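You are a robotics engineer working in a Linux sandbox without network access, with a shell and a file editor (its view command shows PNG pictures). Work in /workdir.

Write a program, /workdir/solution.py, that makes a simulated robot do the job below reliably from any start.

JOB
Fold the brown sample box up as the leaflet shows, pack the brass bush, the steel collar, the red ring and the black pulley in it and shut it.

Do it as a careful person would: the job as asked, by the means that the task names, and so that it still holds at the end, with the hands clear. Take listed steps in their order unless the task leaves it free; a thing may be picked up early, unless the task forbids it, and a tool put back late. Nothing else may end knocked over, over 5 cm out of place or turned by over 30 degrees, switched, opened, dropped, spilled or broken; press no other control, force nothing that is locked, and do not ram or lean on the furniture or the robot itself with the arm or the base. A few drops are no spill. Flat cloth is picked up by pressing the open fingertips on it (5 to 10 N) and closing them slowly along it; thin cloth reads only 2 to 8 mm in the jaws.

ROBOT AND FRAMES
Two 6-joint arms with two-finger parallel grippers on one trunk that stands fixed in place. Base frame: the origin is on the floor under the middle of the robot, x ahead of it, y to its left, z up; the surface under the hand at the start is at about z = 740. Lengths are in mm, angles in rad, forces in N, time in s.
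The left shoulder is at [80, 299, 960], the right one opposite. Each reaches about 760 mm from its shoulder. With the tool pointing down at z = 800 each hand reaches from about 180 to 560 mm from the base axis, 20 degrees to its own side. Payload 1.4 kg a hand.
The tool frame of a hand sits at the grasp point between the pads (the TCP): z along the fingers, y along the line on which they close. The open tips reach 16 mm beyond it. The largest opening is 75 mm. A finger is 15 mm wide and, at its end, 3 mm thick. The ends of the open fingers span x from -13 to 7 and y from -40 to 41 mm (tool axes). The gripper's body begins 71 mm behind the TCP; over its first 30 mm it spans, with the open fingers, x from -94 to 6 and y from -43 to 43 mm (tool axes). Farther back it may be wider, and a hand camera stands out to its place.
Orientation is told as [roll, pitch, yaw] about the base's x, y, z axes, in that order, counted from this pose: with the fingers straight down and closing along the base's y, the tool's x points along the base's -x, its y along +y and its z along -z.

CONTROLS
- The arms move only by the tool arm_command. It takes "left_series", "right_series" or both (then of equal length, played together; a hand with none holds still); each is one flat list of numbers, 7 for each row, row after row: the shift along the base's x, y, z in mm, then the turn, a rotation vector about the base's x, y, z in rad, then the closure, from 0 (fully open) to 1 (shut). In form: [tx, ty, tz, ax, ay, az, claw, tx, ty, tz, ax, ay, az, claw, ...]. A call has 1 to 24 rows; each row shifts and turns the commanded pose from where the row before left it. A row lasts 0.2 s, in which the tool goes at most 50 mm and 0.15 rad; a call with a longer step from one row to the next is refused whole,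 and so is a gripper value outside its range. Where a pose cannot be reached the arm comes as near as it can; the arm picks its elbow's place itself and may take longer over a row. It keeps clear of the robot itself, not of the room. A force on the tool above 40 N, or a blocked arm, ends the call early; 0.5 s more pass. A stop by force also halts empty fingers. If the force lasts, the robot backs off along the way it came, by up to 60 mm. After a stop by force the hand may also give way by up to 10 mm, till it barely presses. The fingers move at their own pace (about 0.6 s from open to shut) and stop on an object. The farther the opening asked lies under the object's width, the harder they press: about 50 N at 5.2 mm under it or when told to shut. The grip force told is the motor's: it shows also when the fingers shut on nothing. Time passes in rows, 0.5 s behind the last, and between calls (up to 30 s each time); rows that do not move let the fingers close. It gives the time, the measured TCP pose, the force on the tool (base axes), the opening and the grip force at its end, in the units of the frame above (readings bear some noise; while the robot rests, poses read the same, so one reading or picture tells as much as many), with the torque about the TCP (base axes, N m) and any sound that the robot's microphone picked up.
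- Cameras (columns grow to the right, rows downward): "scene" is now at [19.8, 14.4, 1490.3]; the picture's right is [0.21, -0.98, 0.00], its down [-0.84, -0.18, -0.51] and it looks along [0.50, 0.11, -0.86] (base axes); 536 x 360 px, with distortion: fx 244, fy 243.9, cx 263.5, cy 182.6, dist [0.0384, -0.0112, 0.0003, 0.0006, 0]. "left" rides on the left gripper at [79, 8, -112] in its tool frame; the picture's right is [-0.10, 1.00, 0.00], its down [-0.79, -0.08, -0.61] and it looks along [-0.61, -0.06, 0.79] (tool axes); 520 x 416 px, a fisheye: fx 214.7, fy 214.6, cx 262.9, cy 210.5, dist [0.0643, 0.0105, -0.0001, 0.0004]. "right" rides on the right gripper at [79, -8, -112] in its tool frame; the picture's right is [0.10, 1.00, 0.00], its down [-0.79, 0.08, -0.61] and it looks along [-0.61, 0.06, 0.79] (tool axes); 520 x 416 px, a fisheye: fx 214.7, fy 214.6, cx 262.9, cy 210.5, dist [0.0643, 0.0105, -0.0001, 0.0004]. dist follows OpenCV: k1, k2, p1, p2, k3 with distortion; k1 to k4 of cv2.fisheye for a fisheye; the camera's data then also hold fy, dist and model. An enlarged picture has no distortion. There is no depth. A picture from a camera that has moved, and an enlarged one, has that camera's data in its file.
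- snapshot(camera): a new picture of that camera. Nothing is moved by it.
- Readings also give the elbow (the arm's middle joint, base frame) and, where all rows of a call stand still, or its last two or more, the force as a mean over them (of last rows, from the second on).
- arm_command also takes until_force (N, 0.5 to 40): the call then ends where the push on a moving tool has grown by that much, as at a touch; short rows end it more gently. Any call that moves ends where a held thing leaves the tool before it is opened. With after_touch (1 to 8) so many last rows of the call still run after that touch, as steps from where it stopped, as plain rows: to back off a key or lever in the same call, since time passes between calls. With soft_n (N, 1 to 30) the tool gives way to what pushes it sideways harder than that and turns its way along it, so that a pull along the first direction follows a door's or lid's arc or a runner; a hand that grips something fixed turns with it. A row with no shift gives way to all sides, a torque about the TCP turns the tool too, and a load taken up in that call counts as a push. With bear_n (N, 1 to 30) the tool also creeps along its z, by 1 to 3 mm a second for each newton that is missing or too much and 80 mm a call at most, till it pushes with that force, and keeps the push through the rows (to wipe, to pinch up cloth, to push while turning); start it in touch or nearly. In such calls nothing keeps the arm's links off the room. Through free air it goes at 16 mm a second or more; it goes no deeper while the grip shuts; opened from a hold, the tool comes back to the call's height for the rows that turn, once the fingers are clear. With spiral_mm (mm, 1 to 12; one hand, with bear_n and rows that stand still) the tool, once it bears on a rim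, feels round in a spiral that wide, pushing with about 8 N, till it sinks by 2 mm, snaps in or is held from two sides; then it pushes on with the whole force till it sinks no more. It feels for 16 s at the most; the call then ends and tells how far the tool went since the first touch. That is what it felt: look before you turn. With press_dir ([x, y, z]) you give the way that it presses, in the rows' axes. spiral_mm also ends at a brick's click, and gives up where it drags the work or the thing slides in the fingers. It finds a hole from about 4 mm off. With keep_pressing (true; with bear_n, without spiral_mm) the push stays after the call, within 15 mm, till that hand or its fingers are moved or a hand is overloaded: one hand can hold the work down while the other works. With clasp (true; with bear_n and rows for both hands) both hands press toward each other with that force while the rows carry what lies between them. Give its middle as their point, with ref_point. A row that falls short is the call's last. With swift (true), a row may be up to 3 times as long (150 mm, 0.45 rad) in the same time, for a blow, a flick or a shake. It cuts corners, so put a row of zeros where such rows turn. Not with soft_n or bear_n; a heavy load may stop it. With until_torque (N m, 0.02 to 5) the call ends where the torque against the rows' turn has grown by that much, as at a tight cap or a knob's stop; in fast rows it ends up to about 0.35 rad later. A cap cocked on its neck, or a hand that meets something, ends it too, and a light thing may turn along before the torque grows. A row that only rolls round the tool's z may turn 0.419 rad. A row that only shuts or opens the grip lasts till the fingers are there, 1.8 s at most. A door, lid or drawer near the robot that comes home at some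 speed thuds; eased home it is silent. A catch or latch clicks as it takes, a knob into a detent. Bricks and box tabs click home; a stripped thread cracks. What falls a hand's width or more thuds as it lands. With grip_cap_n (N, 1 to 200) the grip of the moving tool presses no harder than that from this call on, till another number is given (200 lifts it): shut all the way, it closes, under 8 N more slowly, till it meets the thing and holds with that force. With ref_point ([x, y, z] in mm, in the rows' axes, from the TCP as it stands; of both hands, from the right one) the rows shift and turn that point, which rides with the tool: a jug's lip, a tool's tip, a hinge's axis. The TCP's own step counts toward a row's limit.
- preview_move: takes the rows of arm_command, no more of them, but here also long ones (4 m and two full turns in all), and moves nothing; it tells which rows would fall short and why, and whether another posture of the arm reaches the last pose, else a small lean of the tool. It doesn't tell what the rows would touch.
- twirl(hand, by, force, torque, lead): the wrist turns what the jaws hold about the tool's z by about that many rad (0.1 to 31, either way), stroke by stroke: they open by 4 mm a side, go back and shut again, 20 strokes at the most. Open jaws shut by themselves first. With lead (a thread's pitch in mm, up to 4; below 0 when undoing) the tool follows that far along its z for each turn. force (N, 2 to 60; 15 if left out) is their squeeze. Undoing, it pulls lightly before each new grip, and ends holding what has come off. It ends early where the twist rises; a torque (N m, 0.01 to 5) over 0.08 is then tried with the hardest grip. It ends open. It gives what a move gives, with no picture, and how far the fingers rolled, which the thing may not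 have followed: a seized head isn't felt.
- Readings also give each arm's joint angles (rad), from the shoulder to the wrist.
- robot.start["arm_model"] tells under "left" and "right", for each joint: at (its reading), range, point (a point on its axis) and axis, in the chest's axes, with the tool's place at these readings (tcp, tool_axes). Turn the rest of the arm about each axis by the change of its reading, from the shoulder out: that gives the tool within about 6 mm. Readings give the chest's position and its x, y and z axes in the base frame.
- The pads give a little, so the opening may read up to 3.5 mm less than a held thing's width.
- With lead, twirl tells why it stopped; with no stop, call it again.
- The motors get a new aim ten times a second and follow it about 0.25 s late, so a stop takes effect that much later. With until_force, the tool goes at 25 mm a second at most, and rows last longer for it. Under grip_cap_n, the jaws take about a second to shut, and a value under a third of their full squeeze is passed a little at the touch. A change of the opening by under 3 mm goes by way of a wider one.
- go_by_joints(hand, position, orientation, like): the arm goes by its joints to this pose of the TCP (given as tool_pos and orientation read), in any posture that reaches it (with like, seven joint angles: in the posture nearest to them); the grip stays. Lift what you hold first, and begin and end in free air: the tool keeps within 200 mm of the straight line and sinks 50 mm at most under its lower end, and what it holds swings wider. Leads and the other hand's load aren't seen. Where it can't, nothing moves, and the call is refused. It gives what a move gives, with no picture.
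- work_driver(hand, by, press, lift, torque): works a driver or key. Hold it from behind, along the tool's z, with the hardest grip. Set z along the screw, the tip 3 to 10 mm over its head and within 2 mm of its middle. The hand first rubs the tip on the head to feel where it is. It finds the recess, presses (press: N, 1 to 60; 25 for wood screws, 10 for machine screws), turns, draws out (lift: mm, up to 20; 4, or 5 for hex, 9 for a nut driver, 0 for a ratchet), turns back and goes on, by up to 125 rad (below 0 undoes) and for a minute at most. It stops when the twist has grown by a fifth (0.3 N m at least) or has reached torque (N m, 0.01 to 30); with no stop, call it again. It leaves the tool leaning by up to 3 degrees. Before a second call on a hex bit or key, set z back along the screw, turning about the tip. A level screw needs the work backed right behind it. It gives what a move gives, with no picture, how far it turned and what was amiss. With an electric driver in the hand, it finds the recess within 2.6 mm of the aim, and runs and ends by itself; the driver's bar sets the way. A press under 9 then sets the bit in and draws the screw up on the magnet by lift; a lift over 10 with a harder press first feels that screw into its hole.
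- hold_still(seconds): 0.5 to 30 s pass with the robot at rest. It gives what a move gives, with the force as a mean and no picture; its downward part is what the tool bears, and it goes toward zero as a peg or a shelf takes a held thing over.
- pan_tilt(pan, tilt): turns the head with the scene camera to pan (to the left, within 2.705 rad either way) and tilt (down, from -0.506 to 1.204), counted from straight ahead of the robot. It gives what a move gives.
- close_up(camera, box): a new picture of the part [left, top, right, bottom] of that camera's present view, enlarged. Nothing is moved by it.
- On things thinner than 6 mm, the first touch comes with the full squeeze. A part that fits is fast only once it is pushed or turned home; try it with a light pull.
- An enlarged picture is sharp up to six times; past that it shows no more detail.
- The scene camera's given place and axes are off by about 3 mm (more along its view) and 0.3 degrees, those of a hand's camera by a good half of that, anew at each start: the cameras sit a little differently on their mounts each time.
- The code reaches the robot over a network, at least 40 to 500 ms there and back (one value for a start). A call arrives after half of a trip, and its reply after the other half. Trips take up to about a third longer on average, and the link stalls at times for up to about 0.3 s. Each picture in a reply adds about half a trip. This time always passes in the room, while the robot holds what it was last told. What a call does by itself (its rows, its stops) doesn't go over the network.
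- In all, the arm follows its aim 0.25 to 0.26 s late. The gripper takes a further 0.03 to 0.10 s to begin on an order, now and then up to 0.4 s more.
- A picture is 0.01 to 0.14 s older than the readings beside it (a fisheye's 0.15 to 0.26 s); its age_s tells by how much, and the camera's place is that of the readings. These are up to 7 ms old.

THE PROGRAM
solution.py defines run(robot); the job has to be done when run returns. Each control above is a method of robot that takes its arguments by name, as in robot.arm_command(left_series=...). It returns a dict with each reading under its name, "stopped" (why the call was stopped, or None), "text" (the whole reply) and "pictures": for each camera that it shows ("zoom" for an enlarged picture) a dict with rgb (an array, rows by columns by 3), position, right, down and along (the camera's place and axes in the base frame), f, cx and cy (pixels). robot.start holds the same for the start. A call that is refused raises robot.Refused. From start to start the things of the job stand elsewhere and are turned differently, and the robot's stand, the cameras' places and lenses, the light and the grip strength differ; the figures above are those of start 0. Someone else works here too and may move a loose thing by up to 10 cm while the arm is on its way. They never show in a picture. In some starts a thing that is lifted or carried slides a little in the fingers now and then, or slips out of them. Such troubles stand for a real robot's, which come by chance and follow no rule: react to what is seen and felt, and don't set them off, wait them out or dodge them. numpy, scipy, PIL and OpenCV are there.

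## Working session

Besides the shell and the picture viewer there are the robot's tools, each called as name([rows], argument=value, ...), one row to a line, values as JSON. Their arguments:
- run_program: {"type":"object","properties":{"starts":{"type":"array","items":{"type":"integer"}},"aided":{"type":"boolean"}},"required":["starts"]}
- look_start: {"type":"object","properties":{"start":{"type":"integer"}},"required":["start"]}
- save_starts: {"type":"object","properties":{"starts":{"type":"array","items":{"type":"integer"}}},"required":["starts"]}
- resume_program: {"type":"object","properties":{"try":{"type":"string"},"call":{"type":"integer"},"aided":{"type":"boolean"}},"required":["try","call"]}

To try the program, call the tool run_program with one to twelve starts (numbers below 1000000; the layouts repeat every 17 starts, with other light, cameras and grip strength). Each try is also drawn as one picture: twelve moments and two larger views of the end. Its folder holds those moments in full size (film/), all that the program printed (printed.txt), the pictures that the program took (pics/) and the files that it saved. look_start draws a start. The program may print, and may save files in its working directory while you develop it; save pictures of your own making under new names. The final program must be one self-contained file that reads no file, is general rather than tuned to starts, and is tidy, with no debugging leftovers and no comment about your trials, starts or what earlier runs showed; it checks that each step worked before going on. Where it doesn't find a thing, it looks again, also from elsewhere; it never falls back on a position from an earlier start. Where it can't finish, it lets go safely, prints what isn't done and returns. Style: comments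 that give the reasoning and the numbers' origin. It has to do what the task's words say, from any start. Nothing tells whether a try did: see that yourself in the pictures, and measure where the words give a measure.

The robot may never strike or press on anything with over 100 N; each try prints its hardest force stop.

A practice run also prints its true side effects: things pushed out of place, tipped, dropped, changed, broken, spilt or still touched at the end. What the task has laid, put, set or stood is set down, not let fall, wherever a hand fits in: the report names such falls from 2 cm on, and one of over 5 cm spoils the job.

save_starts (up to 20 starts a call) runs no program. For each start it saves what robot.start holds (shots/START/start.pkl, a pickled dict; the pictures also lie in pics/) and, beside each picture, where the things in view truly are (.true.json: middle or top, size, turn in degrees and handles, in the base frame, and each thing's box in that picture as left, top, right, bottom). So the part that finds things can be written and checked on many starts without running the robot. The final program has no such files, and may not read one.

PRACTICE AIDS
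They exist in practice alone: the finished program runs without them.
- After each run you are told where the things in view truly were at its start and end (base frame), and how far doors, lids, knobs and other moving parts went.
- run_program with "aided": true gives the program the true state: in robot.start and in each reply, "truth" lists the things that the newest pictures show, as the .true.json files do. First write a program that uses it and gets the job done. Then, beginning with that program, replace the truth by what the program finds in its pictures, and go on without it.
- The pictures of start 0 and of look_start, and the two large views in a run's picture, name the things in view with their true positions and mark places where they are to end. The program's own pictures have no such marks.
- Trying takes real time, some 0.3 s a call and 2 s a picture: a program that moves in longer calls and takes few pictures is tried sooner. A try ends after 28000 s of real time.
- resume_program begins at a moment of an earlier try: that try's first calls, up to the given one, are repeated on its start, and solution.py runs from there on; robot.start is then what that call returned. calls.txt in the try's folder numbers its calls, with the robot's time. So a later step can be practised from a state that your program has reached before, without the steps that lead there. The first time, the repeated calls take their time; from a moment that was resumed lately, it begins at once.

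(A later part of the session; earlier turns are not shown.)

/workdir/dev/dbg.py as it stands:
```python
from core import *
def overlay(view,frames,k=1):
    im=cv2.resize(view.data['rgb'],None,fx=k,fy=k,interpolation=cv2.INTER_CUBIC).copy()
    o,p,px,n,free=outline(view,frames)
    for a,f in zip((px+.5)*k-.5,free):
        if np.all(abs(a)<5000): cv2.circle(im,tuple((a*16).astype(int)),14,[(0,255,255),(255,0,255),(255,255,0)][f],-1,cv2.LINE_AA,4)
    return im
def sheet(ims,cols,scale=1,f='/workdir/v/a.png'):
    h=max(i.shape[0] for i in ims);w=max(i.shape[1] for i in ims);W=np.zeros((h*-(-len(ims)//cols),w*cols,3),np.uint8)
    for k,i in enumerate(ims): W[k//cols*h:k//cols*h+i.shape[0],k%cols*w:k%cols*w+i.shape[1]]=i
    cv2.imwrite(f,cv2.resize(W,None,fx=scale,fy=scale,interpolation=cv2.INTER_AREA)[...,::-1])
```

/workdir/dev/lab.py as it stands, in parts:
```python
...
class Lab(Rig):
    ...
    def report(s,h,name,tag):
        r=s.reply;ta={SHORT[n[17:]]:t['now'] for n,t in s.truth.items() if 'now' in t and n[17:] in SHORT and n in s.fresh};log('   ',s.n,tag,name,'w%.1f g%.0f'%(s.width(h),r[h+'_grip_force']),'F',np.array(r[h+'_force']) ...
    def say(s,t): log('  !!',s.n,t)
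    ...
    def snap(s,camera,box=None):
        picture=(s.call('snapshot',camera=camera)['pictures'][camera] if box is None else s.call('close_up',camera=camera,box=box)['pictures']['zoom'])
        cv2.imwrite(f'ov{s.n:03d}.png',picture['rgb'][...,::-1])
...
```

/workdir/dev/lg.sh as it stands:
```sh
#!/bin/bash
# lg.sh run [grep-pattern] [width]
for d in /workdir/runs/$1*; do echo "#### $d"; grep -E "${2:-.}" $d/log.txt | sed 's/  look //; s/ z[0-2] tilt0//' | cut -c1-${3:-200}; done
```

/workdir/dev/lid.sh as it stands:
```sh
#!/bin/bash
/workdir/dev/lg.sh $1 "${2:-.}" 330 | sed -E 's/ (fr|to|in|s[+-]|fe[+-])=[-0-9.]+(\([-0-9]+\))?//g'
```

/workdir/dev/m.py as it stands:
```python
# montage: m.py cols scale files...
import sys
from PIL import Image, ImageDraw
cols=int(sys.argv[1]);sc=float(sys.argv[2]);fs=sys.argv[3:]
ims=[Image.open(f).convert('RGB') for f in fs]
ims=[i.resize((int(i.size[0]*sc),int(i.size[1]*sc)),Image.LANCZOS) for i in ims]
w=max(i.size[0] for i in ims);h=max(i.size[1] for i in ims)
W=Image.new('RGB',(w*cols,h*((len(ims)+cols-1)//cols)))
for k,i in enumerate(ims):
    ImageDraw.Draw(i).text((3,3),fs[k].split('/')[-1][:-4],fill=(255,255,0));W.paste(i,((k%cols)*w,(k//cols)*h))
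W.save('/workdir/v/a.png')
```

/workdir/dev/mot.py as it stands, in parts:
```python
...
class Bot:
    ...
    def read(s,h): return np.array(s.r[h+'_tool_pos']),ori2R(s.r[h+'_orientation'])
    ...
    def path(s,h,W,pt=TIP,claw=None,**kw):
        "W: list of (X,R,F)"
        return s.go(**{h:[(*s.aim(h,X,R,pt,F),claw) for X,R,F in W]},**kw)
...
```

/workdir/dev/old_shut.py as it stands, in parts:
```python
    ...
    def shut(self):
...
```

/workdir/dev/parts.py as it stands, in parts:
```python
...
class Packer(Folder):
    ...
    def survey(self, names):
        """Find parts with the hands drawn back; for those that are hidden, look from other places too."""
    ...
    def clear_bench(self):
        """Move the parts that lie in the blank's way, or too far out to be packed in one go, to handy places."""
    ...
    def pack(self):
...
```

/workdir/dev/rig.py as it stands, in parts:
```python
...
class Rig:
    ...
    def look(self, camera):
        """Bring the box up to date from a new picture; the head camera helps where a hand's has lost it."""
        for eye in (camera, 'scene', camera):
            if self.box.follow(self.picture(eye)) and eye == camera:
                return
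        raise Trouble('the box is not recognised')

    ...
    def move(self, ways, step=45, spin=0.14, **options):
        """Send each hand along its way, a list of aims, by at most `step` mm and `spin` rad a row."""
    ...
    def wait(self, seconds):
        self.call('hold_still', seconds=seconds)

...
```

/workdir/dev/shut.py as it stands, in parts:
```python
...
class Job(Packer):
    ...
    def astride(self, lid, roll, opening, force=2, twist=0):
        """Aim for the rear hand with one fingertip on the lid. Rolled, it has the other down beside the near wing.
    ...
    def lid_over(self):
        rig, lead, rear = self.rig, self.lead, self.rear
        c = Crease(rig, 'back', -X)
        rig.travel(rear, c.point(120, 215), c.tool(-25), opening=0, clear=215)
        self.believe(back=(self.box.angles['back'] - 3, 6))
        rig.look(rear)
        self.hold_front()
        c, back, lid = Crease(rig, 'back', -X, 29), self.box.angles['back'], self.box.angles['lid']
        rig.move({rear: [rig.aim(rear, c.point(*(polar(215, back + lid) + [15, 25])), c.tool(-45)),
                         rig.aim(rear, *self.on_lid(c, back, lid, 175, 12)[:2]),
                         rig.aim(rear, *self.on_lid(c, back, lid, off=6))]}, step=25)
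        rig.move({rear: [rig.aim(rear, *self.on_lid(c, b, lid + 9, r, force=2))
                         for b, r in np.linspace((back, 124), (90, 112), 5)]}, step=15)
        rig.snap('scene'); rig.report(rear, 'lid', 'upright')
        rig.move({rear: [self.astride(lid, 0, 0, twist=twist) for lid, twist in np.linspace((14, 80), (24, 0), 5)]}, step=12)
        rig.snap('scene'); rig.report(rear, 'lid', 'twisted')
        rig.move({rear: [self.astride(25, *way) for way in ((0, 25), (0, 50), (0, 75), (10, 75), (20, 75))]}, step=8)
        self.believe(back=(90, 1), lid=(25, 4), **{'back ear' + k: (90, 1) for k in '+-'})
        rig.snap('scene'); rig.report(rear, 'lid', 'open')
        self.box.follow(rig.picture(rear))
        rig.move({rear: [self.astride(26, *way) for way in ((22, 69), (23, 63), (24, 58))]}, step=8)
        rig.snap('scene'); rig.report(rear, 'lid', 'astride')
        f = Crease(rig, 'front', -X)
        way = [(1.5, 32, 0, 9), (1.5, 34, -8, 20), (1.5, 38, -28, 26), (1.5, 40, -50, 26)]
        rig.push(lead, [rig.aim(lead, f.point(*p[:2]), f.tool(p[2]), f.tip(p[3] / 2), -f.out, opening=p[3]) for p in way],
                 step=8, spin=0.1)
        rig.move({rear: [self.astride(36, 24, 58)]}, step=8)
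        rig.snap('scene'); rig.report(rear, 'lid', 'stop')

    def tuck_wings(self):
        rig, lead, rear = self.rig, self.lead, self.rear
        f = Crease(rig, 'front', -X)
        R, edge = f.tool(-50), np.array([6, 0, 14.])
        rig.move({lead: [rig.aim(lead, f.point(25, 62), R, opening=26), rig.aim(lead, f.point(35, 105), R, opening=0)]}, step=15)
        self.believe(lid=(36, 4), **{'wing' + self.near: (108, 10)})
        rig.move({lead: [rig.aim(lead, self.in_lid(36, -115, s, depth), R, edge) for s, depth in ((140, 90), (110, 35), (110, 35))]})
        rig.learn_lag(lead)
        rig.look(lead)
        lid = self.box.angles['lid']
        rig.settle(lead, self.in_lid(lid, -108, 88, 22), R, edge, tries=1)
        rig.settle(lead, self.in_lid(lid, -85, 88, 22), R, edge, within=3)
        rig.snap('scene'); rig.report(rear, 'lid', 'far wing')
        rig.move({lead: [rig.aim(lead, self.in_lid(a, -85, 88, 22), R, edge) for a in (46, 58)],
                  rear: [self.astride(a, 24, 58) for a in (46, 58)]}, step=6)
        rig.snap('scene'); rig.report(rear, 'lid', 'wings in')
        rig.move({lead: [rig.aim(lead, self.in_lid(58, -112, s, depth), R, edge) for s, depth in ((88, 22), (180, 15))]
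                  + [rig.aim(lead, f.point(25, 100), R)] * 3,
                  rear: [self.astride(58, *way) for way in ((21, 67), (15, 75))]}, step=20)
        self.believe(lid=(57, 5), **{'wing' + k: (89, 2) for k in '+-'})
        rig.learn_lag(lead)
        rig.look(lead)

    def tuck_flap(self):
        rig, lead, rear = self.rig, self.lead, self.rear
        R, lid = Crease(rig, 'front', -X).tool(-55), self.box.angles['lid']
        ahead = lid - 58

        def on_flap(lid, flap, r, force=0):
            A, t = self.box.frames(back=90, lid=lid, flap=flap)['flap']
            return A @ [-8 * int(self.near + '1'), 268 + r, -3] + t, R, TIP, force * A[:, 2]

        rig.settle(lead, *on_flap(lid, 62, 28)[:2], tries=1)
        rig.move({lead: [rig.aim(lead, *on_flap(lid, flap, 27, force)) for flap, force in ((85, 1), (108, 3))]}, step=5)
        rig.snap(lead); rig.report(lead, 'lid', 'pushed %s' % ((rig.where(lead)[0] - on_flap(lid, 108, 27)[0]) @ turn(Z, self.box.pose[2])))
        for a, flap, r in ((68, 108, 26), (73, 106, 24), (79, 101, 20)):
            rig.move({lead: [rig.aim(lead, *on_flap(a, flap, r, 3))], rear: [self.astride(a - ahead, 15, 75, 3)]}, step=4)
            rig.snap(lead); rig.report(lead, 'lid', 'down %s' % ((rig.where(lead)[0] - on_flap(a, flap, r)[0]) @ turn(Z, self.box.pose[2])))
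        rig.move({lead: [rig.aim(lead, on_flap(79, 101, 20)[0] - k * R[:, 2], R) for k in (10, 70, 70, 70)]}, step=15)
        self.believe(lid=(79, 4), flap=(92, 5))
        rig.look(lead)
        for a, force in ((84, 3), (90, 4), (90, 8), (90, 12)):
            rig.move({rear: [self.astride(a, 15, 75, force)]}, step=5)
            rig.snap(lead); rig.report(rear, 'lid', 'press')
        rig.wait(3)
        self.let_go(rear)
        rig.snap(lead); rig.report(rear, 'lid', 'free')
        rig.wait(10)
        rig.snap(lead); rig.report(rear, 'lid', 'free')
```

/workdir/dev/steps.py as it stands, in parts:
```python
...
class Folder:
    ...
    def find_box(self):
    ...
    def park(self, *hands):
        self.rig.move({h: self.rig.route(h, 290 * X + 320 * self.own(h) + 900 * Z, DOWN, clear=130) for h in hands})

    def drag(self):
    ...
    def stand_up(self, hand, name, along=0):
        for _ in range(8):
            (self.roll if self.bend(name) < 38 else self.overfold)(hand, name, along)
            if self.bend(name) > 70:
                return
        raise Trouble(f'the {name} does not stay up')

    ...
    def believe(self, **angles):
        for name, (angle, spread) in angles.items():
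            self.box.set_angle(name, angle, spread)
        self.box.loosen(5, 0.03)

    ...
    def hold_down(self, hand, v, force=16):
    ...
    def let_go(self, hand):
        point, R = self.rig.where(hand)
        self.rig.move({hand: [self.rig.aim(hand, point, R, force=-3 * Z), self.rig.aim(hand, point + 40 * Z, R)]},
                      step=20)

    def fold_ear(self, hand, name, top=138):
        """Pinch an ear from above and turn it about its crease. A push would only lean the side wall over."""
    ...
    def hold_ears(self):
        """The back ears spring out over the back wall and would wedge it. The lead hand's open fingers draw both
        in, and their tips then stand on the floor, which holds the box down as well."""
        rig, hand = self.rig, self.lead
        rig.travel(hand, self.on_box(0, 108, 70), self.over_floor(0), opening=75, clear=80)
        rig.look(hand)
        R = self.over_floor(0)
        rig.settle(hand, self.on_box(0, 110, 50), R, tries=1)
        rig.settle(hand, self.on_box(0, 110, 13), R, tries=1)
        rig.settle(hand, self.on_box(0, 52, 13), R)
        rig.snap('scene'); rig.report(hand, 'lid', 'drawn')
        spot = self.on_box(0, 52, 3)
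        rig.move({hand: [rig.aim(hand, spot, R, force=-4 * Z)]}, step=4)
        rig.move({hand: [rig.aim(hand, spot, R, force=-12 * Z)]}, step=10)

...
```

```bash
cd /workdir; dev/lid.sh 077; cd runs/077_start1; python3 ../../dev/m.py 4 0.8 $(ls ov*.png | tail -12)
```

```text
#### /workdir/runs/077_start1
resumed 0.8 /workdir/runs/076_start1/state.pkl call 579
    582 pushed [-0.1  1.6  3.6] lid w0.0 g42 F [-1.5  3.   1.7] M [-0.2  0.3 -0.4] li=62.0 fl=99.4 w+=86.6 ba=90.5 w-=87.2 be+=89.7
    584 down [-0.1  4.7  2.5] lid w0.0 g43 F [-0.3  1.7 -0.2] M [ 0.3  0.6 -0.2] li=71.5 fl=105.6 w+=86.9 ba=88.1 w-=87.3 be+=89.4
    586 down [0.2 3.4 1.6] lid w0.0 g43 F [-0.3  1.3 -1.6] M [ 0.1  0.4 -0.4] li=74.2 fl=106.3 w+=87.0 ba=89.3 w-=87.4 be+=89.5
    588 down [0.3 3.9 0.3] lid w0.0 g42 F [-1.   2.5 -1.2] M [ 0.1  0.  -0.5] li=78.7 fl=105.4 w+=87.2 ba=90.5 w-=87.5 be+=90.0
left 1.00 166 d0 #590 t940 box 388,4,183 (true 390,0,183) ba=92(90) li=78(79) fl=92(97) be+=90(90) w+=88(87) be-=90(90) w-=89(88)
    592 press lid w74.8 g0 F [-1.  -3.6  2.2] M [ 0.1 -0.6 -0.4] li=89.9 fl=90.4 w+=87.7 ba=90.5 w-=87.7 be+=90.0
    594 press lid w74.8 g0 F [-2.4 -4.   5.7] M [ 0.4 -1.7 -0.2] li=92.2 fl=88.2 w+=87.8 ba=90.5 w-=87.8 be+=90.0
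    596 press lid w74.8 g1 F [-0.7 -1.3  8.5] M [ 0.  -3.7 -0.6] li=92.2 fl=88.2 w+=87.8 ba=90.5 w-=87.8 be+=90.0
    598 press lid w75.1 g2 F [-0.4 -0.8 14.7] M [-0.3 -4.9 -0.7] li=92.2 fl=88.2 w+=87.8 ba=90.5 w-=87.8 be+=90.0
    601 free lid w74.8 g0 F [-0.8 -0.9 -0.1] M [ 0.2 -0.2  0. ] li=92.2 fl=88.1 w+=87.8 ba=90.5 w-=87.8 be+=90.0
    603 free lid w74.8 g0 F [ 0.6  0.2 -0.3] M [ 0.1 -0.3 -0.2] li=92.2 fl=88.1 w+=87.8 ba=90.5 w-=87.8 be+=90.0
END #603 t964 box 388,4,183 (true 390,0,183) ba=92(90) li=78(92) fl=92(88) be+=90(90) w+=88(88) be-=90(90) w-=89(88)
```

View /workdir/v/a.png

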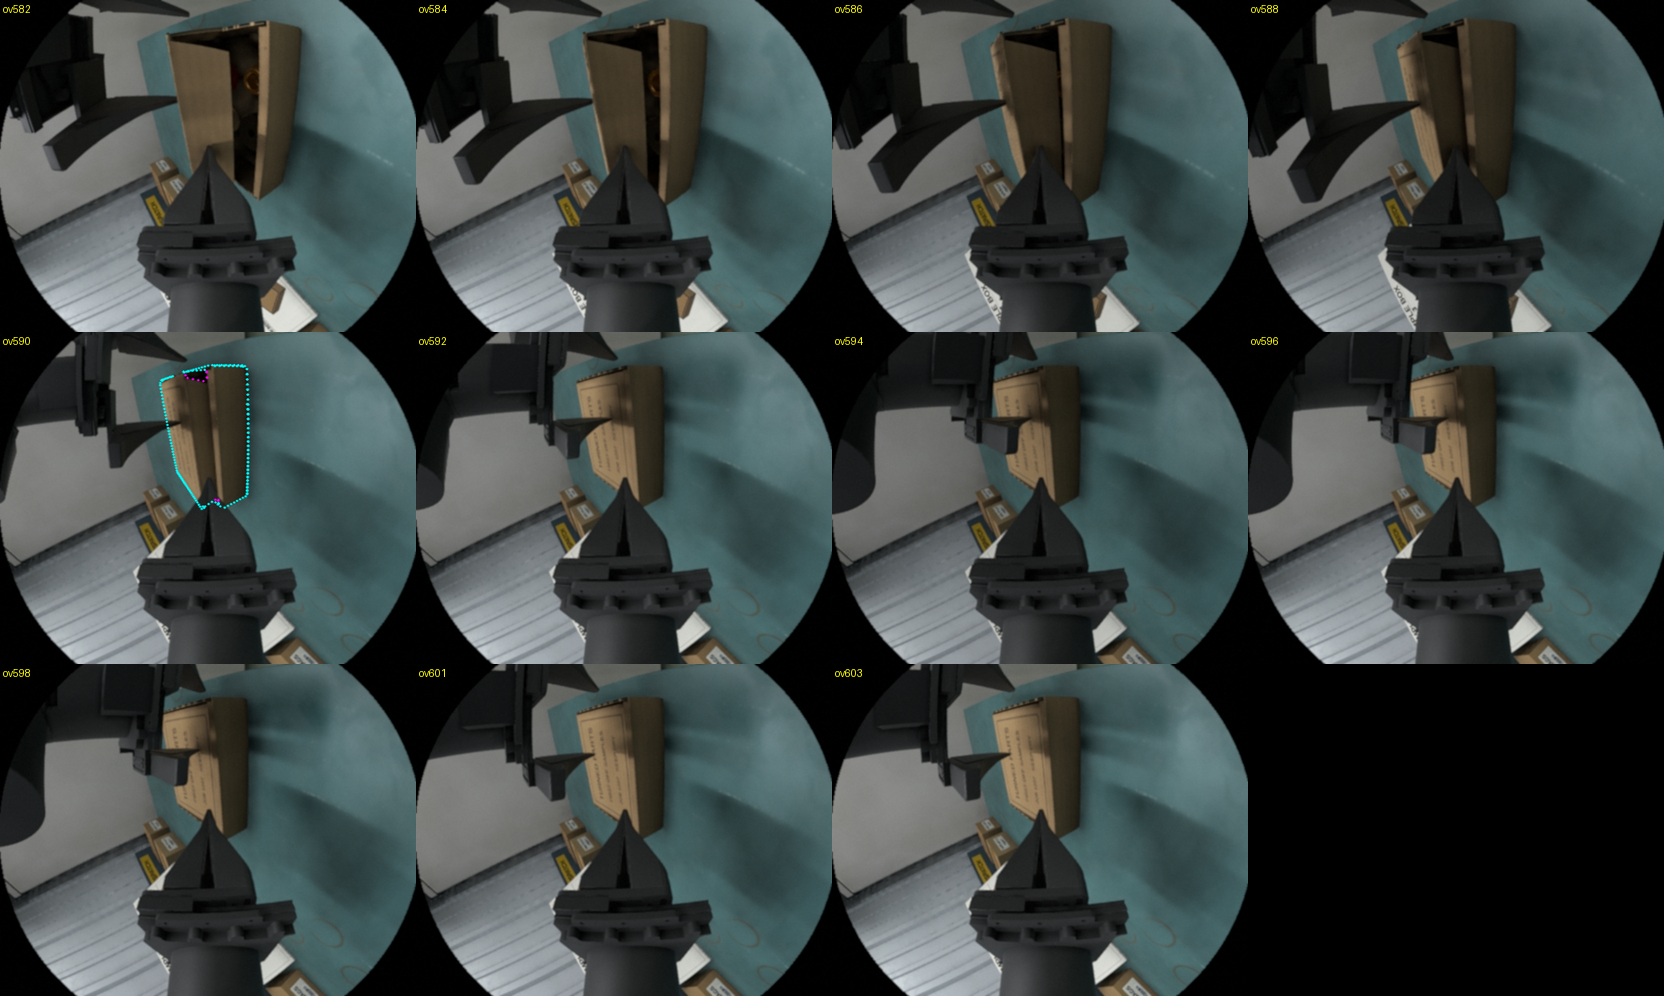

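```bash
cd /workdir
python3 - <<'EOF'
import re
s=open('dev/shut.py').read()
s=s.replace("((22, 69), (23, 63), (24, 58))","((22, 69), (23, 62), (24, 55))").replace("self.astride(36, 24, 58)","self.astride(32, 24, 55)").replace("self.astride(a, 24, 58)","self.astride(a, 24, 55)")
s=s.replace("rig.snap('scene'); ","").replace("rig.snap(lead); ","")
a=s.index("        for a, force in ((84, 3)")
s=s[:a]+'''        rig.move({rear: [self.astride(a, 15, 75, force) for a, force in ((84, 3), (90, 4), (90, 9))]}, step=5)
        rig.wait(2)
        self.let_go(rear)
        self.believe(lid=(90, 5), flap=(89, 2))
        rig.look(lead)
        self.park(*HANDS)

    def do(self):
        rig, lead = self.rig, None
        self.find_box()
        lead, rear, sides = self.lead, self.rear, (self.near, self.far)
        for step in STEPS:
            rig.say('== ' + step)
            getattr(self, step)()

    def bring(self):
        self.clear_bench()
        self.drag()
        self.park(self.rear)
        self.rig.look('scene')

    def sides(self):
        for k in (self.near, self.far):
            self.stand_up(self.lead, 'side' + k, 25)

    def ears(self):
        self.hold_down(self.rear, 240)
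        for ear in ('front ear', 'back ear'):
            for k in (self.far, self.near):
                self.fold_ear(self.lead, ear + k)

    def wings(self):
        self.let_go(self.rear)
        self.park(*HANDS)
        for k in (self.near, self.far):
            self.stand_up(self.rear, 'wing' + k)
        self.stand_up(self.rear, 'flap', 30)

    def fill(self):
        self.survey(PARTS)
        self.pack()
        self.park(*HANDS)


STEPS = ['bring', 'sides', 'ears', 'raise_front', 'roll_in', 'wings', 'lift_lid', 'raise_back', 'centre_box', 'fill',
         'lid_over', 'tuck_wings', 'tuck_flap']
'''
open('dev/shut.py','w').write(s)
s=open('dev/steps.py').read()
s=s.replace("rig.snap('scene'); rig.report(hand, 'lid', 'drawn')","rig.report(hand, 'lid', 'drawn')").replace("rig.snap('scene'); ","")
open('dev/steps.py','w').write(s)
EOF
cat > solution.py <<'EOF'
import sys
sys.path.insert(0,'/workdir/dev')
from lab import *
from shut import *
@guarded
def run(g,j):
    j.do()
EOF
```

```text
(no output)
```

run_program(starts=[0,2,5,6], aided=true)

```text
start 0: the program ran to its end; ended at 163 s after 91 calls; force stops 0; side effects: sample box right side is still touched; picture: runs/078_start0/film.png
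truly, at the start (base frame, mm): brown sample box middle [463.0, 143.0, 741.0], turned 170.0 degrees; brass bush middle [308.0, 502.0, 750.0], turned 49.0 degrees; brown sample box inside top [463.0, 141.0, 743.0], turned 170.0 degrees; steel collar middle [524.0, -161.0, 748.0], turned 71.0 degrees; red ring middle [423.0, -233.0, 749.0], turned 56.0 degrees; black pulley middle [324.0, 431.0, 749.0], turned 2.0 degrees; brown sample box right lid wing middle [325.0, -35.0, 741.0], turned to 0.0 degrees (shut 90.0, open 0.0); brown sample box right front ear middle [367.0, 264.0, 741.0], turned to -0.0 degrees (shut 90.0, open 0.0); brown sample box right back ear middle [332.0, 64.0, 741.0], turned to 0.0 degrees (shut 90.0, open 0.0); brown sample box right side middle [349.0, 163.0, 741.0], turned to 0.0 degrees (shut 90.0, open 0.0); brown sample box lid middle [429.0, -50.0, 741.0], turned to 0.0 degrees (shut 90.0, open 0.0); brown sample box lid flap middle [413.0, -140.0, 741.0], turned to 0.0 degrees (shut 90.0, open 0.0); brown sample box wall top middle [485.0, 269.0, 741.0], turned to -0.0 degrees (shut 90.0, open 0.0); brown sample box front wall middle [480.0, 242.0, 741.0], turned to -0.0 degrees (shut 90.0, open 0.0); brown sample box inner wall middle [490.0, 296.0, 741.0], turned to 0.0 degrees (shut 90.0, open 0.0); brown sample box back wall middle [446.0, 44.0, 741.0], turned to -0.0 degrees (shut 90.0, open 0.0)
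truly, at the end (base frame, mm): brown sample box middle [426.0, 109.0, 741.0], turned 177.0 degrees; brown sample box inside top [426.0, 107.0, 743.0], turned 177.0 degrees; steel collar middle [479.0, -350.0, 748.0], turned 17.0 degrees; red ring middle [379.0, -346.0, 749.0], turned 36.0 degrees; black pulley middle [324.0, 431.0, 749.0], turned 2.0 degrees; brown sample box right side middle [331.0, 114.0, 765.0], turned to 81.4 degrees (shut 90.0, open 0.0); brown sample box right front ear middle [337.0, 216.0, 765.0], turned to 0.0 degrees (shut 90.0, open 0.0); brown sample box right back ear middle [326.0, 14.0, 765.0], turned to 0.0 degrees (shut 90.0, open 0.0); brown sample box front wall middle [432.0, 209.0, 742.0], turned to 0.2 degrees (shut 90.0, open 0.0); brown sample box wall top middle [434.0, 237.0, 742.0], turned to -0.2 degrees (shut 90.0, open 0.0); brown sample box back wall middle [421.0, 8.0, 741.0], turned to 0.0 degrees (shut 90.0, open 0.0); brown sample box inner wall middle [435.0, 264.0, 742.0], turned to 0.4 degrees (shut 90.0, open 0.0); brown sample box left side middle [542.0, 102.0, 742.0], turned to 0.2 degrees (shut 90.0, open 0.0); brown sample box right lid wing middle [310.0, -84.0, 742.0], turned to 0.2 degrees (shut 90.0, open 0.0); brown sample box left front ear middle [547.0, 205.0, 742.0], turned to 0.1 degrees (shut 90.0, open 0.0); brown sample box lid middle [415.0, -87.0, 741.0], turned to -0.0 degrees (shut 90.0, open 0.0)
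truly, parts that move: brown sample box right lid wing turns from 90 (shut) to 0 (open) degrees: 0 at the start, 0 to 0.2 on the way, 0.2 at the end; brown sample box right front ear turns from 90 (shut) to 0 (open) degrees: -0 at the start, -0 to -0 on the way, 0 at the end; brown sample box right back ear turns from 90 (shut) to 0 (open) degrees: 0 at the start, 0 to 0 on the way, 0 at the end; brown sample box right side turns from 90 (shut) to 0 (open) degrees: 0 at the start, 0 to 88.2 on the way, 81.4 at the end; brown sample box lid turns from 90 (shut) to 0 (open) degrees: 0 at the start, 0 to 0 on the way, -0 at the end; brown sample box lid flap turns from 90 (shut) to 0 (open) degrees: 0 at the start, 0 to 0.1 on the way, 0.1 at the end; brown sample box wall top turns from 90 (shut) to 0 (open) degrees: -0 at the start, -0.3 to -0 on the way, -0.2 at the end; brown sample box front wall turns from 90 (shut) to 0 (open) degrees: -0 at the start, -0.1 to 0.2 on the way, 0.2 at the end

start 2: the program ran to its end; ended at 987 s after 590 calls; force stops 0; side effects: none; picture: runs/078_start2/film.png
truly, at the start (base frame, mm): brown sample box middle [332.0, 170.0, 741.0], turned 169.0 degrees; brass bush middle [294.0, 462.0, 750.0], turned -58.0 degrees; brown sample box inside top [332.0, 168.0, 743.0], turned 169.0 degrees; steel collar middle [545.0, -202.0, 748.0], turned 109.0 degrees; red ring middle [296.0, -292.0, 749.0], turned 160.0 degrees; black pulley middle [521.0, 478.0, 749.0], turned -53.0 degrees; brown sample box front wall middle [352.0, 269.0, 741.0], turned to -0.0 degrees (shut 90.0, open 0.0); brown sample box wall top middle [358.0, 296.0, 741.0], turned to -0.0 degrees (shut 90.0, open 0.0); brown sample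 box right front ear middle [239.0, 294.0, 741.0], turned to -0.0 degrees (shut 90.0, open 0.0); brown sample box inner wall middle [363.0, 322.0, 741.0], turned to 0.0 degrees (shut 90.0, open 0.0); brown sample box right side middle [219.0, 193.0, 741.0], turned to 0.0 degrees (shut 90.0, open 0.0); brown sample box left front ear middle [466.0, 248.0, 741.0], turned to -0.0 degrees (shut 90.0, open 0.0); brown sample box left side middle [446.0, 147.0, 741.0], turned to 0.0 degrees (shut 90.0, open 0.0); brown sample box back wall middle [312.0, 71.0, 741.0], turned to -0.0 degrees (shut 90.0, open 0.0); brown sample box right back ear middle [199.0, 95.0, 741.0], turned to 0.0 degrees (shut 90.0, open 0.0); brown sample box left back ear middle [425.0, 49.0, 741.0], turned to 0.0 degrees (shut 90.0, open 0.0)
truly, at the end (base frame, mm): brass bush middle [294.0, 462.0, 750.0], turned -58.0 degrees; brown sample box inside top [393.0, 14.0, 743.0], turned 172.0 degrees; brown sample box wall top middle [403.0, 88.0, 790.0], turned to 79.2 degrees (shut 90.0, open 0.0); brown sample box front wall middle [404.0, 92.0, 766.0], turned to 89.5 degrees (shut 90.0, open 0.0); brown sample box inner wall middle [403.0, 85.0, 767.0], turned to 99.7 degrees (shut 90.0, open 0.0); brown sample box back wall middle [384.0, -60.0, 766.0], turned to 90.5 degrees (shut 90.0, open 0.0); brown sample box right side middle [303.0, 28.0, 766.0], turned to 89.5 degrees (shut 90.0, open 0.0); brown sample box right lid wing middle [306.0, 25.0, 768.0], turned to 87.8 degrees (shut 90.0, open 0.0); brown sample box lid middle [393.0, 11.0, 786.0], turned to 92.2 degrees (shut 90.0, open 0.0); box leaflet middle [649.0, 160.0, 873.0], turned -93.0 degrees; brown sample box left side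 middle [485.0, 3.0, 766.0], turned to 89.5 degrees (shut 90.0, open 0.0); stores carton middle [733.0, -312.0, 787.0], turned -87.0 degrees
truly, parts that move: brown sample box front wall turns from 90 (shut) to 0 (open) degrees: -0 at the start, -0.3 to 94.7 on the way, 89.5 at the end; brown sample box wall top turns from 90 (shut) to 0 (open) degrees: -0 at the start, -0 to 97.7 on the way, 79.2 at the end; brown sample box right front ear turns from 90 (shut) to 0 (open) degrees: -0 at the start, -4 to 137.1 on the way, 89.6 at the end; brown sample box inner wall turns from 90 (shut) to 0 (open) degrees: 0 at the start, 0 to 108.8 on the way, 99.7 at the end; brown sample box right side turns from 90 (shut) to 0 (open) degrees: 0 at the start, 0 to 137.4 on the way, 89.5 at the end; brown sample box left front ear turns from 90 (shut) to 0 (open) degrees: -0 at the start, -5.7 to 135.8 on the way, 89.6 at the end; brown sample box left side turns from 90 (shut) to 0 (open) degrees: 0 at the start, 0 to 138.5 on the way, 89.5 at the end; brown sample box back wall turns from 90 (shut) to 0 (open) degrees: -0 at the start, -2.2 to 90.5 on the way, 90.5 at the end

start 5: the program ran to its end; ended at 30 s after 16 calls; force stops 0; side effects: none; picture: runs/078_start5/film.png
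truly, at the start (base frame, mm): brown sample box middle [451.0, -155.0, 741.0], turned -14.0 degrees; brass bush middle [575.0, 259.0, 750.0], turned 77.0 degrees; brown sample box inside top [452.0, -153.0, 743.0], turned -14.0 degrees; steel collar middle [345.0, -394.0, 748.0], turned -113.0 degrees; red ring middle [648.0, -283.0, 749.0], turned -94.0 degrees; black pulley middle [490.0, 239.0, 749.0], turned 95.0 degrees; brown sample box left front ear middle [314.0, -227.0, 741.0], turned to -0.0 degrees (shut 90.0, open 0.0); brown sample box left side middle [339.0, -127.0, 741.0], turned to 0.0 degrees (shut 90.0, open 0.0); brown sample box left lid wing middle [397.0, 64.0, 741.0], turned to 0.0 degrees (shut 90.0, open 0.0); brown sample box front wall middle [427.0, -253.0, 741.0], turned to -0.0 degrees (shut 90.0, open 0.0); brown sample box wall top middle [420.0, -279.0, 741.0], turned to -0.0 degrees (shut 90.0, open 0.0); brown sample box left back ear middle [363.0, -30.0, 741.0], turned to 0.0 degrees (shut 90.0, open 0.0); brown sample box inner wall middle [414.0, -306.0, 741.0], turned to 0.0 degrees (shut 90.0, open 0.0); brown sample box lid middle [499.0, 35.0, 741.0], turned to 0.0 degrees (shut 90.0, open 0.0); brown sample box back wall middle [476.0, -57.0, 741.0], turned to -0.0 degrees (shut 90.0, open 0.0); brown sample box lid flap middle [521.0, 124.0, 741.0], turned to 0.0 degrees (shut 90.0, open 0.0)
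truly, at the end (base frame, mm): brown sample box middle [451.0, -155.0, 741.0], turned -14.0 degrees; brass bush middle [575.0, 259.0, 750.0], turned 77.0 degrees; brown sample box inside top [452.0, -153.0, 743.0], turned -14.0 degrees; steel collar middle [345.0, -394.0, 748.0], turned -113.0 degrees; red ring middle [648.0, -283.0, 749.0], turned -94.0 degrees; black pulley middle [490.0, 239.0, 749.0], turned 95.0 degrees; brown sample box inner wall middle [414.0, -306.0, 741.0], turned to 0.0 degrees (shut 90.0, open 0.0); brown sample box wall top middle [420.0, -279.0, 741.0], turned to -0.0 degrees (shut 90.0, open 0.0); brown sample box front wall middle [427.0, -253.0, 741.0], turned to -0.0 degrees (shut 90.0, open 0.0); brown sample box left front ear middle [314.0, -227.0, 741.0], turned to -0.0 degrees (shut 90.0, open 0.0); brown sample box right front ear middle [539.0, -282.0, 741.0], turned to -0.0 degrees (shut 90.0, open 0.0); brown sample box left side middle [339.0, -127.0, 741.0], turned to 0.0 degrees (shut 90.0, open 0.0); brown sample box right side middle [563.0, -183.0, 741.0], turned to 0.0 degrees (shut 90.0, open 0.0); brown sample box lid flap middle [521.0, 124.0, 741.0], turned to 0.0 degrees (shut 90.0, open 0.0); brown sample box left lid wing middle [397.0, 64.0, 741.0], turned to 0.0 degrees (shut 90.0, open 0.0); brown sample box back wall middle [476.0, -57.0, 741.0], turned to -0.0 degrees (shut 90.0, open 0.0)
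truly, parts that move: brown sample box left front ear turns from 90 (shut) to 0 (open) degrees: -0 at the start, -0 to -0 on the way, -0 at the end; brown sample box left side turns from 90 (shut) to 0 (open) degrees: 0 at the start, 0 to 0 on the way, 0 at the end; brown sample box left lid wing turns from 90 (shut) to 0 (open) degrees: 0 at the start, 0 to 0 on the way, 0 at the end; brown sample box front wall turns from 90 (shut) to 0 (open) degrees: -0 at the start, -0 to -0 on the way, -0 at the end; brown sample box wall top turns from 90 (shut) to 0 (open) degrees: -0 at the start, -0 to -0 on the way, -0 at the end; brown sample box left back ear turns from 90 (shut) to 0 (open) degrees: 0 at the start, 0 to 0 on the way, 0 at the end; brown sample box inner wall turns from 90 (shut) to 0 (open) degrees: 0 at the start, 0 to 0 on the way, 0 at the end; brown sample box lid turns from 90 (shut) to 0 (open) degrees: 0 at the start, 0 to 0 on the way, 0 at the end

start 6: the program ran to its end; ended at 344 s after 189 calls; force stops 0; side effects: sample box lid is still touched; picture: runs/078_start6/film.png
truly, at the start (base frame, mm): brown sample box middle [472.0, -99.0, 741.0], turned 176.0 degrees; brass bush middle [430.0, 256.0, 750.0], turned 109.0 degrees; brown sample box inside top [472.0, -101.0, 743.0], turned 176.0 degrees; steel collar middle [669.0, -344.0, 748.0], turned -65.0 degrees; red ring middle [498.0, -455.0, 749.0], turned 100.0 degrees; black pulley middle [582.0, 360.0, 749.0], turned 106.0 degrees; brown sample box right lid wing middle [351.0, -290.0, 741.0], turned to 0.0 degrees (shut 90.0, open 0.0); brown sample box right back ear middle [349.0, -190.0, 741.0], turned to 0.0 degrees (shut 90.0, open 0.0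); brown sample box lid middle [457.0, -295.0, 741.0], turned to 0.0 degrees (shut 90.0, open 0.0); brown sample box back wall middle [464.0, -200.0, 741.0], turned to -0.0 degrees (shut 90.0, open 0.0); brown sample box lid flap middle [450.0, -385.0, 741.0], turned to 0.0 degrees (shut 90.0, open 0.0); brown sample box right side middle [356.0, -90.0, 741.0], turned to 0.0 degrees (shut 90.0, open 0.0); brown sample box left lid wing middle [561.0, -306.0, 741.0], turned to 0.0 degrees (shut 90.0, open 0.0); brown sample box left back ear middle [579.0, -208.0, 741.0], turned to 0.0 degrees (shut 90.0, open 0.0); brown sample box right front ear middle [365.0, 12.0, 741.0], turned to -0.0 degrees (shut 90.0, open 0.0); brown sample box left side middle [587.0, -108.0, 741.0], turned to 0.0 degrees (shut 90.0, open 0.0)
truly, at the end (base frame, mm): brown sample box middle [404.0, 88.0, 741.0], turned -179.0 degrees; brass bush middle [368.0, 406.0, 750.0], turned 133.0 degrees; brown sample box inside top [404.0, 86.0, 743.0], turned -179.0 degrees; black pulley middle [582.0, 360.0, 749.0], turned 106.0 degrees; brown sample box lid flap middle [409.0, -199.0, 741.0], turned to 0.2 degrees (shut 90.0, open 0.0); brown sample box lid middle [408.0, -108.0, 741.0], turned to -0.0 degrees (shut 90.0, open 0.0); brown sample box right front ear middle [335.0, 166.0, 770.0], turned to 77.9 degrees (shut 90.0, open 0.0); brown sample box right side middle [308.0, 86.0, 765.0], turned to 79.5 degrees (shut 90.0, open 0.0); brown sample box front wall middle [403.0, 189.0, 742.0], turned to 0.4 degrees (shut 90.0, open 0.0); brown sample box right lid wing middle [302.0, -113.0, 742.0], turned to 0.3 degrees (shut 90.0, open 0.0); brown sample box left lid wing middle [513.0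, -110.0, 742.0], turned to 0.3 degrees (shut 90.0, open 0.0); brown sample box wall top middle [402.0, 216.0, 742.0], turned to -0.0 degrees (shut 90.0, open 0.0); brown sample box inner wall middle [402.0, 243.0, 742.0], turned to 0.0 degrees (shut 90.0, open 0.0); brown sample box left front ear middle [471.0, 168.0, 770.0], turned to 78.2 degrees (shut 90.0, open 0.0); brown sample box back wall middle [406.0, -13.0, 741.0], turned to -0.0 degrees (shut 90.0, open 0.0); brown sample box right back ear middle [310.0, -14.0, 765.0], turned to -0.9 degrees (shut 90.0, open 0.0)
truly, parts that move: brown sample box right lid wing turns from 90 (shut) to 0 (open) degrees: 0 at the start, 0 to 0.3 on the way, 0.3 at the end; brown sample box right back ear turns from 90 (shut) to 0 (open) degrees: 0 at the start, -5.4 to 0 on the way, -0.9 at the end; brown sample box lid turns from 90 (shut) to 0 (open) degrees: 0 at the start, 0 to 1.3 on the way, -0 at the end; brown sample box back wall turns from 90 (shut) to 0 (open) degrees: -0 at the start, -1.8 to 0.1 on the way, -0 at the end; brown sample box lid flap turns from 90 (shut) to 0 (open) degrees: 0 at the start, 0 to 0.2 on the way, 0.2 at the end; brown sample box right side turns from 90 (shut) to 0 (open) degrees: 0 at the start, 0 to 138.2 on the way, 79.5 at the end; brown sample box left lid wing turns from 90 (shut) to 0 (open) degrees: 0 at the start, 0 to 0.3 on the way, 0.3 at the end; brown sample box left back ear turns from 90 (shut) to 0 (open) degrees: 0 at the start, -5.9 to 0.3 on the way, -0.9 at the end
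```

```bash
cd /workdir; for s in 0 5 6; do echo "## $s"; tail -32 runs/078_start$s/log.txt | sed 's/  look //; s/ z[0-2] tilt0//' | cut -c1-190; done; echo; dev/lg.sh 078_start2 'part|!!|>|END' 160
```

```text
## 0
right 0.99 203 d0 #39 t65 box 453,149,171 (true 463,143,170) 
left 0.99 183 d0 #43 t73 box 392,116,177 (true 408,114,176) 
left 0.99 183 d0 #45 t76 box 392,115,177 (true 408,113,177) 
left 0.99 183 d0 #47 t79 box 392,115,177 (true 408,113,177) 
scene 0.96 240 d0 #50 t84 box 398,119,177 (true 408,114,176) 
  !! 50 == sides
left 0.99 158 d0 #52 t89 box 395,119,177 (true 408,114,176) 
    57 shut side+ w62.5 g12 F [-2.8 -1.1 16.6] M [-0.1 -4.8 -0.1] 
    59 held side+ w60.5 g10 F [-1.8  1.2 20. ] M [-0.4 -6.   0. ] s+=25.4
left 0.98 164 d0 #63 t110 box 391,118,177 (true 407,114,176) s+=8(9)
left 0.97 148 d0 #65 t113 box 390,118,178 (true 407,114,176) s+=8(9)
    71 shut side+ w45.8 g7 F [-0.2 -0.6 12.1] M [ 0.5 -1.6  0.1] s+=9.1
    73 held side+ w43.1 g10 F [-2.6  1.5  9.9] M [ 0.1 -1.3 -0.7] s+=60.2
    77 shut side+ w39.4 g8 F [-0.7  0.8 12.6] M [ 0.2 -2.5 -0.4] s+=31.6
    79 held side+ w33.0 g8 F [-1.5  0.6 11.1] M [-0.4 -0.5 -0.9] s+=88.2
left 0.99 160 d0 #83 t147 box 393,116,178 (true 409,113,177) s+=48(48)
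left 0.99 173 d0 #85 t150 box 393,116,178 (true 409,113,177) s+=48(48)
   > 88 stopped in row 6 (left hand): the held thing left the tool; the commanded pose is now the measured one
    90 caught side+ w4.4 g6 F [ 1.8 -0.8  2.1] M [ 0.1 -0.7 -0.6] s+=81.4
    91 pinched side+ w4.4 g6 F [ 0.5 -0.1  1.7] M [ 0.1 -1.  -0.8] s+=81.4
    (self.roll if self.bend(name) < 38 else self.overfold)(hand, name, along)
  File "/workdir/dev/steps.py", line 249, in overfold
    rig.move({hand: [at(a, 1) for a in np.linspace(90, top, 4)]}, step=15, spin=0.1)
  File "/workdir/dev/steps.py", line 246, in at
    return rig.aim(hand, c.point(*polar(r, angle)), c.tool(angle - 90), c.tip(0), -4 * load * Z,
                   CREASE_MOMENT * load * c.axis)
  File "/workdir/dev/rig.py", line 84, in aim
    raise Trouble(f'the {hand} hand does not reach {np.round(point)}')
rig.Trouble: the left hand does not reach [321. 144. 757.]


END #91 t163 box 393,116,178 (true 426,109,177) s+=48(81)
## 5
right 0.99 249 d0 #4 t10 box 456,-157,346 (true 451,-155,346) 
    4 part red ring right None err None true z (9.0, 0)
scene 0.97 253 d0 #6 t16 box 455,-157,346 (true 451,-155,346) 
    6 part red ring scene None err None true z (9.0, 0)
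left 0.98 188 d0 #7 t16 box 456,-157,346 (true 451,-155,346) 
    7 part red ring left None err None true z (9.0, 0)
right 0.99 204 d0 #8 t16 box 456,-157,346 (true 451,-155,346) 
    8 part red ring right None err None true z (9.0, 0)
scene 0.97 197 d0 #10 t21 box 455,-157,346 (true 451,-155,346) 
    10 part red ring scene None err None true z (9.0, 0)
left 1.00 217 d0 #11 t21 box 456,-157,346 (true 451,-155,346) 
    11 part red ring left None err None true z (9.0, 0)
right 0.99 241 d0 #12 t21 box 455,-158,346 (true 451,-155,346) 
    12 part red ring right None err None true z (9.0, 0)
scene 0.97 253 d0 #14 t27 box 455,-158,346 (true 451,-155,346) 
    14 part red ring scene None err None true z (9.0, 0)
left 0.98 177 d0 #15 t27 box 456,-159,345 (true 451,-155,346) 
    15 part red ring left None err None true z (9.0, 0)
right 0.98 249 d0 #16 t27 box 456,-159,345 (true 451,-155,346) 
    16 part red ring right None err None true z (9.0, 0)
  File "/workdir/dev/shut.py", line 121, in do
    getattr(self, step)()
  File "/workdir/dev/shut.py", line 124, in bring
    self.clear_bench()
  File "/workdir/dev/parts.py", line 194, in clear_bench
    self.survey(PARTS)
  File "/workdir/dev/parts.py", line 55, in survey
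    raise Trouble('not found: ' + ', '.join(name for name in names if name not in self.places))
rig.Trouble: not found: red ring


END #16 t27 box 456,-159,345 (true 451,-155,346) 
## 6
left 0.99 150 d0 #146 t262 box 404,92,181 (true 396,91,181) s+=79(79) s-=44(44)
left 0.98 148 d0 #148 t264 box 404,91,181 (true 396,91,181) s+=79(79) s-=44(44)
   > 151 stopped in row 6 (left hand): the held thing left the tool; the commanded pose is now the measured one
    153 caught side- w4.0 g6 F [ 1.2 -0.4  1.5] M [-0.1  1.1 -0.3] s-=85.8
    154 pinched side- w4.0 g6 F [ 0.8 -0.5  0.7] M [-0.1  0.9  0.2] s-=85.9
    156 over side- w2.0 g53 F [-0.7  0.3  4.4] M [ 1.1  1.2 -0.3] be-=-5.9 s-=138.5 fe-=-5.8
left 0.98 155 d0 #160 t289 box 411,86,180 (true 403,86,181) s+=79(79) s-=79(80)
  !! 160 == ears
right 0.99 178 d0 #162 t293 box 410,86,180 (true 403,86,181) s+=78(79) s-=79(80)
left 0.99 172 d0 #167 t300 box 410,86,180 (true 403,86,181) s+=79(79) s-=79(79)
    171 pinched front ear- w2.0 g53 F [ 3.  -0.9  0.4] M [ 0.9 -0.1 -0.1] s-=91.0 fe-=10.7
    172 turned front ear- w2.0 g53 F [-0.3  0.8  1.8] M [ 0.1 -0.4 -0.8] s-=91.1 fe-=137.9
    173 held front ear- w2.0 g53 F [ 1.4 -0.2  0.6] M [ 0.3  0.1 -0.9] s-=91.1 fe-=137.9
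left 0.99 162 d0 #177 t319 box 413,85,179 (true 408,87,180) s+=79(79) s-=80(80) fe-=77(78)
left 0.98 118 d0 #179 t324 box 414,84,180 (true 408,87,180) s+=79(78) s-=80(80) fe-=78(78)
    183 pinched front ear+ w2.0 g53 F [-0.9  0.   0. ] M [ 0.2 -0.2  0.2] s+=90.3 fe+=10.4
    184 turned front ear+ w2.0 g53 F [ 2.6 -2.9 -0.1] M [1.7 0.  0.6] s+=90.3 fe+=137.2
    185 held front ear+ w2.0 g53 F [ 1.1 -0.1  1.5] M [1.3 0.8 0.6] s+=90.2 fe+=137.2
left 1.00 214 d0 #189 t343 box 411,85,180 (true 404,88,181) s+=79(80) fe+=77(78) s-=80(80) fe-=78(78)
    self.fold_ear(self.lead, ear + k)
  File "/workdir/dev/steps.py", line 397, in fold_ear
    rig.travel(hand, *grasp(start, lean, 45), opening=40, clear=80)
  File "/workdir/dev/rig.py", line 165, in travel
    self.move({hand: self.route(hand, point, R, at, opening, clear)}, grip_cap_n=200)
  File "/workdir/dev/rig.py", line 151, in route
    goal = self.aim(hand, point, R, at, opening=opening)
  File "/workdir/dev/rig.py", line 84, in aim
    raise Trouble(f'the {hand} hand does not reach {np.round(point)}')
rig.Trouble: the left hand does not reach [507. -23. 814.]


END #189 t343 box 411,85,180 (true 404,88,181) s+=79(80) fe+=77(78) s-=80(80) fe-=78(78)

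#### /workdir/runs/078_start2
  !! 0 == bring
    2 part brass bush scene None err None true z (10.0, 0)
    2 part steel collar scene [ 542.1 -203.2    0. ] err [-2.9 -1.2] true z (8.0, 0)
    2 part red ring scene [ 292.9 -294.4    0. ] err [-3.1 -2.4] true z (9.0, 0)
    2 part black pulley scene None err None true z (9.0, 0)
    3 part brass bush left None err None true z (10.0, 0)
    3 part black pulley left [515.5 474.5   0. ] err [-5.5 -3.5] true z (9.0, 0)
    4 part brass bush right None err None true z (10.0, 0)
    6 part brass bush scene [290. 461.   0.] err [-4. -1.] true z (10.0, 0)
    8 part red ring right [ 285.3 -293.9    0. ] err [-10.7  -1.9] true z (9.0, 0)
    22 part red ring right [ 367.6 -344.     0. ] err [-8.4 -1. ] true z (9.0, 0)
    24 part black pulley left [521.1 482.4   0. ] err [0.1 4.4] true z (9.0, 0)
    37 part black pulley left [364.4 416.    0. ] err [-4.6  1. ] true z (9.0, 0)
    39 part steel collar right [ 533.9 -198.6    0. ] err [-11.1   3.4] true z (8.0, 0)
    53 part steel collar right [ 452.8 -360.1    0. ] err [-7.2 -1.1] true z (8.0, 0)
  !! 67 == sides
   > 105 stopped in row 6 (left hand): the held thing left the tool; the commanded pose is now the measured one
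   > 153 stopped in row 6 (left hand): the held thing left the tool; the commanded pose is now the measured one
   > 154 stopped in row 1 (left hand): the held thing left the tool; the commanded pose is now the measured one
  !! 163 == ears
  !! 216 == raise_front
   > 249 stopped in row 6 (left hand): the held thing left the tool; the commanded pose is now the measured one
  !! 261 == roll_in
   > 273 stopped in row 2 (left hand): the held thing left the tool; the commanded pose is now the measured one
   > 274 stopped in row 2 (left hand): the held thing left the tool; the commanded pose is now the measured one
   > 287 heard: click, click
  !! 291 == wings
   > 330 stopped in row 6 (right hand): the held thing left the tool; the commanded pose is now the measured one
   > 332 stopped in row 1 (right hand): the held thing left the tool; the commanded pose is now the measured one
   > 390 stopped in row 6 (right hand): the held thing left the tool; the commanded pose is now the measured one
   > 437 stopped in row 6 (right hand): the held thing left the tool; the commanded pose is now the measured one
   > 438 stopped in row 1 (right hand): the held thing left the tool; the commanded pose is now the measured one
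  !! 447 == lift_lid
  !! 471 == raise_back
  !! 486 == centre_box
  !! 490 == fill
    492 part brass bush scene None err None true z (10.0, 0)
    492 part steel collar scene None err None true z (8.0, 0)
    492 part red ring scene None err None true z (9.0, 0)
    492 part black pulley scene [360.8 406.8   0. ] err [-8.2 -8.2] true z (9.0, 0)
    493 part brass bush left None err None true z (10.0, 0)
    493 part steel collar left None err None true z (8.0, 0)
    493 part red ring left None err None true z (9.0, 0)
    494 part brass bush right [335.  -38.3   3. ] err [  41.  -500.3] true z (10.0, 0)
    494 part steel collar right [ 443.2 -364.4    0. ] err [-16.8  -5.4] true z (8.0, 0)
    494 part red ring right [ 361.7 -348.     0. ] err [-14.3  -5. ] true z (9.0, 0)
    496 part black pulley left [364.  415.1  -0. ] err [-5.   0.1] true z (9.0, 0)
    512 part black pulley left [351.5  43.2   3. ] err [-8.5 -5.8] true z (12.0, 0)
    515 part red ring right [ 363.3 -352.2    0. ] err [-12.7  -9.2] true z (9.0, 0)
    531 part red ring right [412.6 -27.2   3. ] err [-9.4 -4.2] true z (12.0, 0)
    534 part steel collar right [ 446.1 -368.3    0. ] err [-13.9  -9.3] true z (8.0, 0)
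    551 part steel collar right [418.2  33.    3. ] err [-8.8 -4. ] true z (11.0, 0)
  !! 553 == lid_over
  !! 569 == tuck_wings
  !! 578 == tuck_flap
END #590 t987 box 385,11,172 (true 394,15,172) fr=89(90) to=60(79) in=117(100) ba=91(90) li=86(92) fl=89(88) s+=92(90) fe+=85(90) be+=90(90) w+=88(88) s-=90(90)
```

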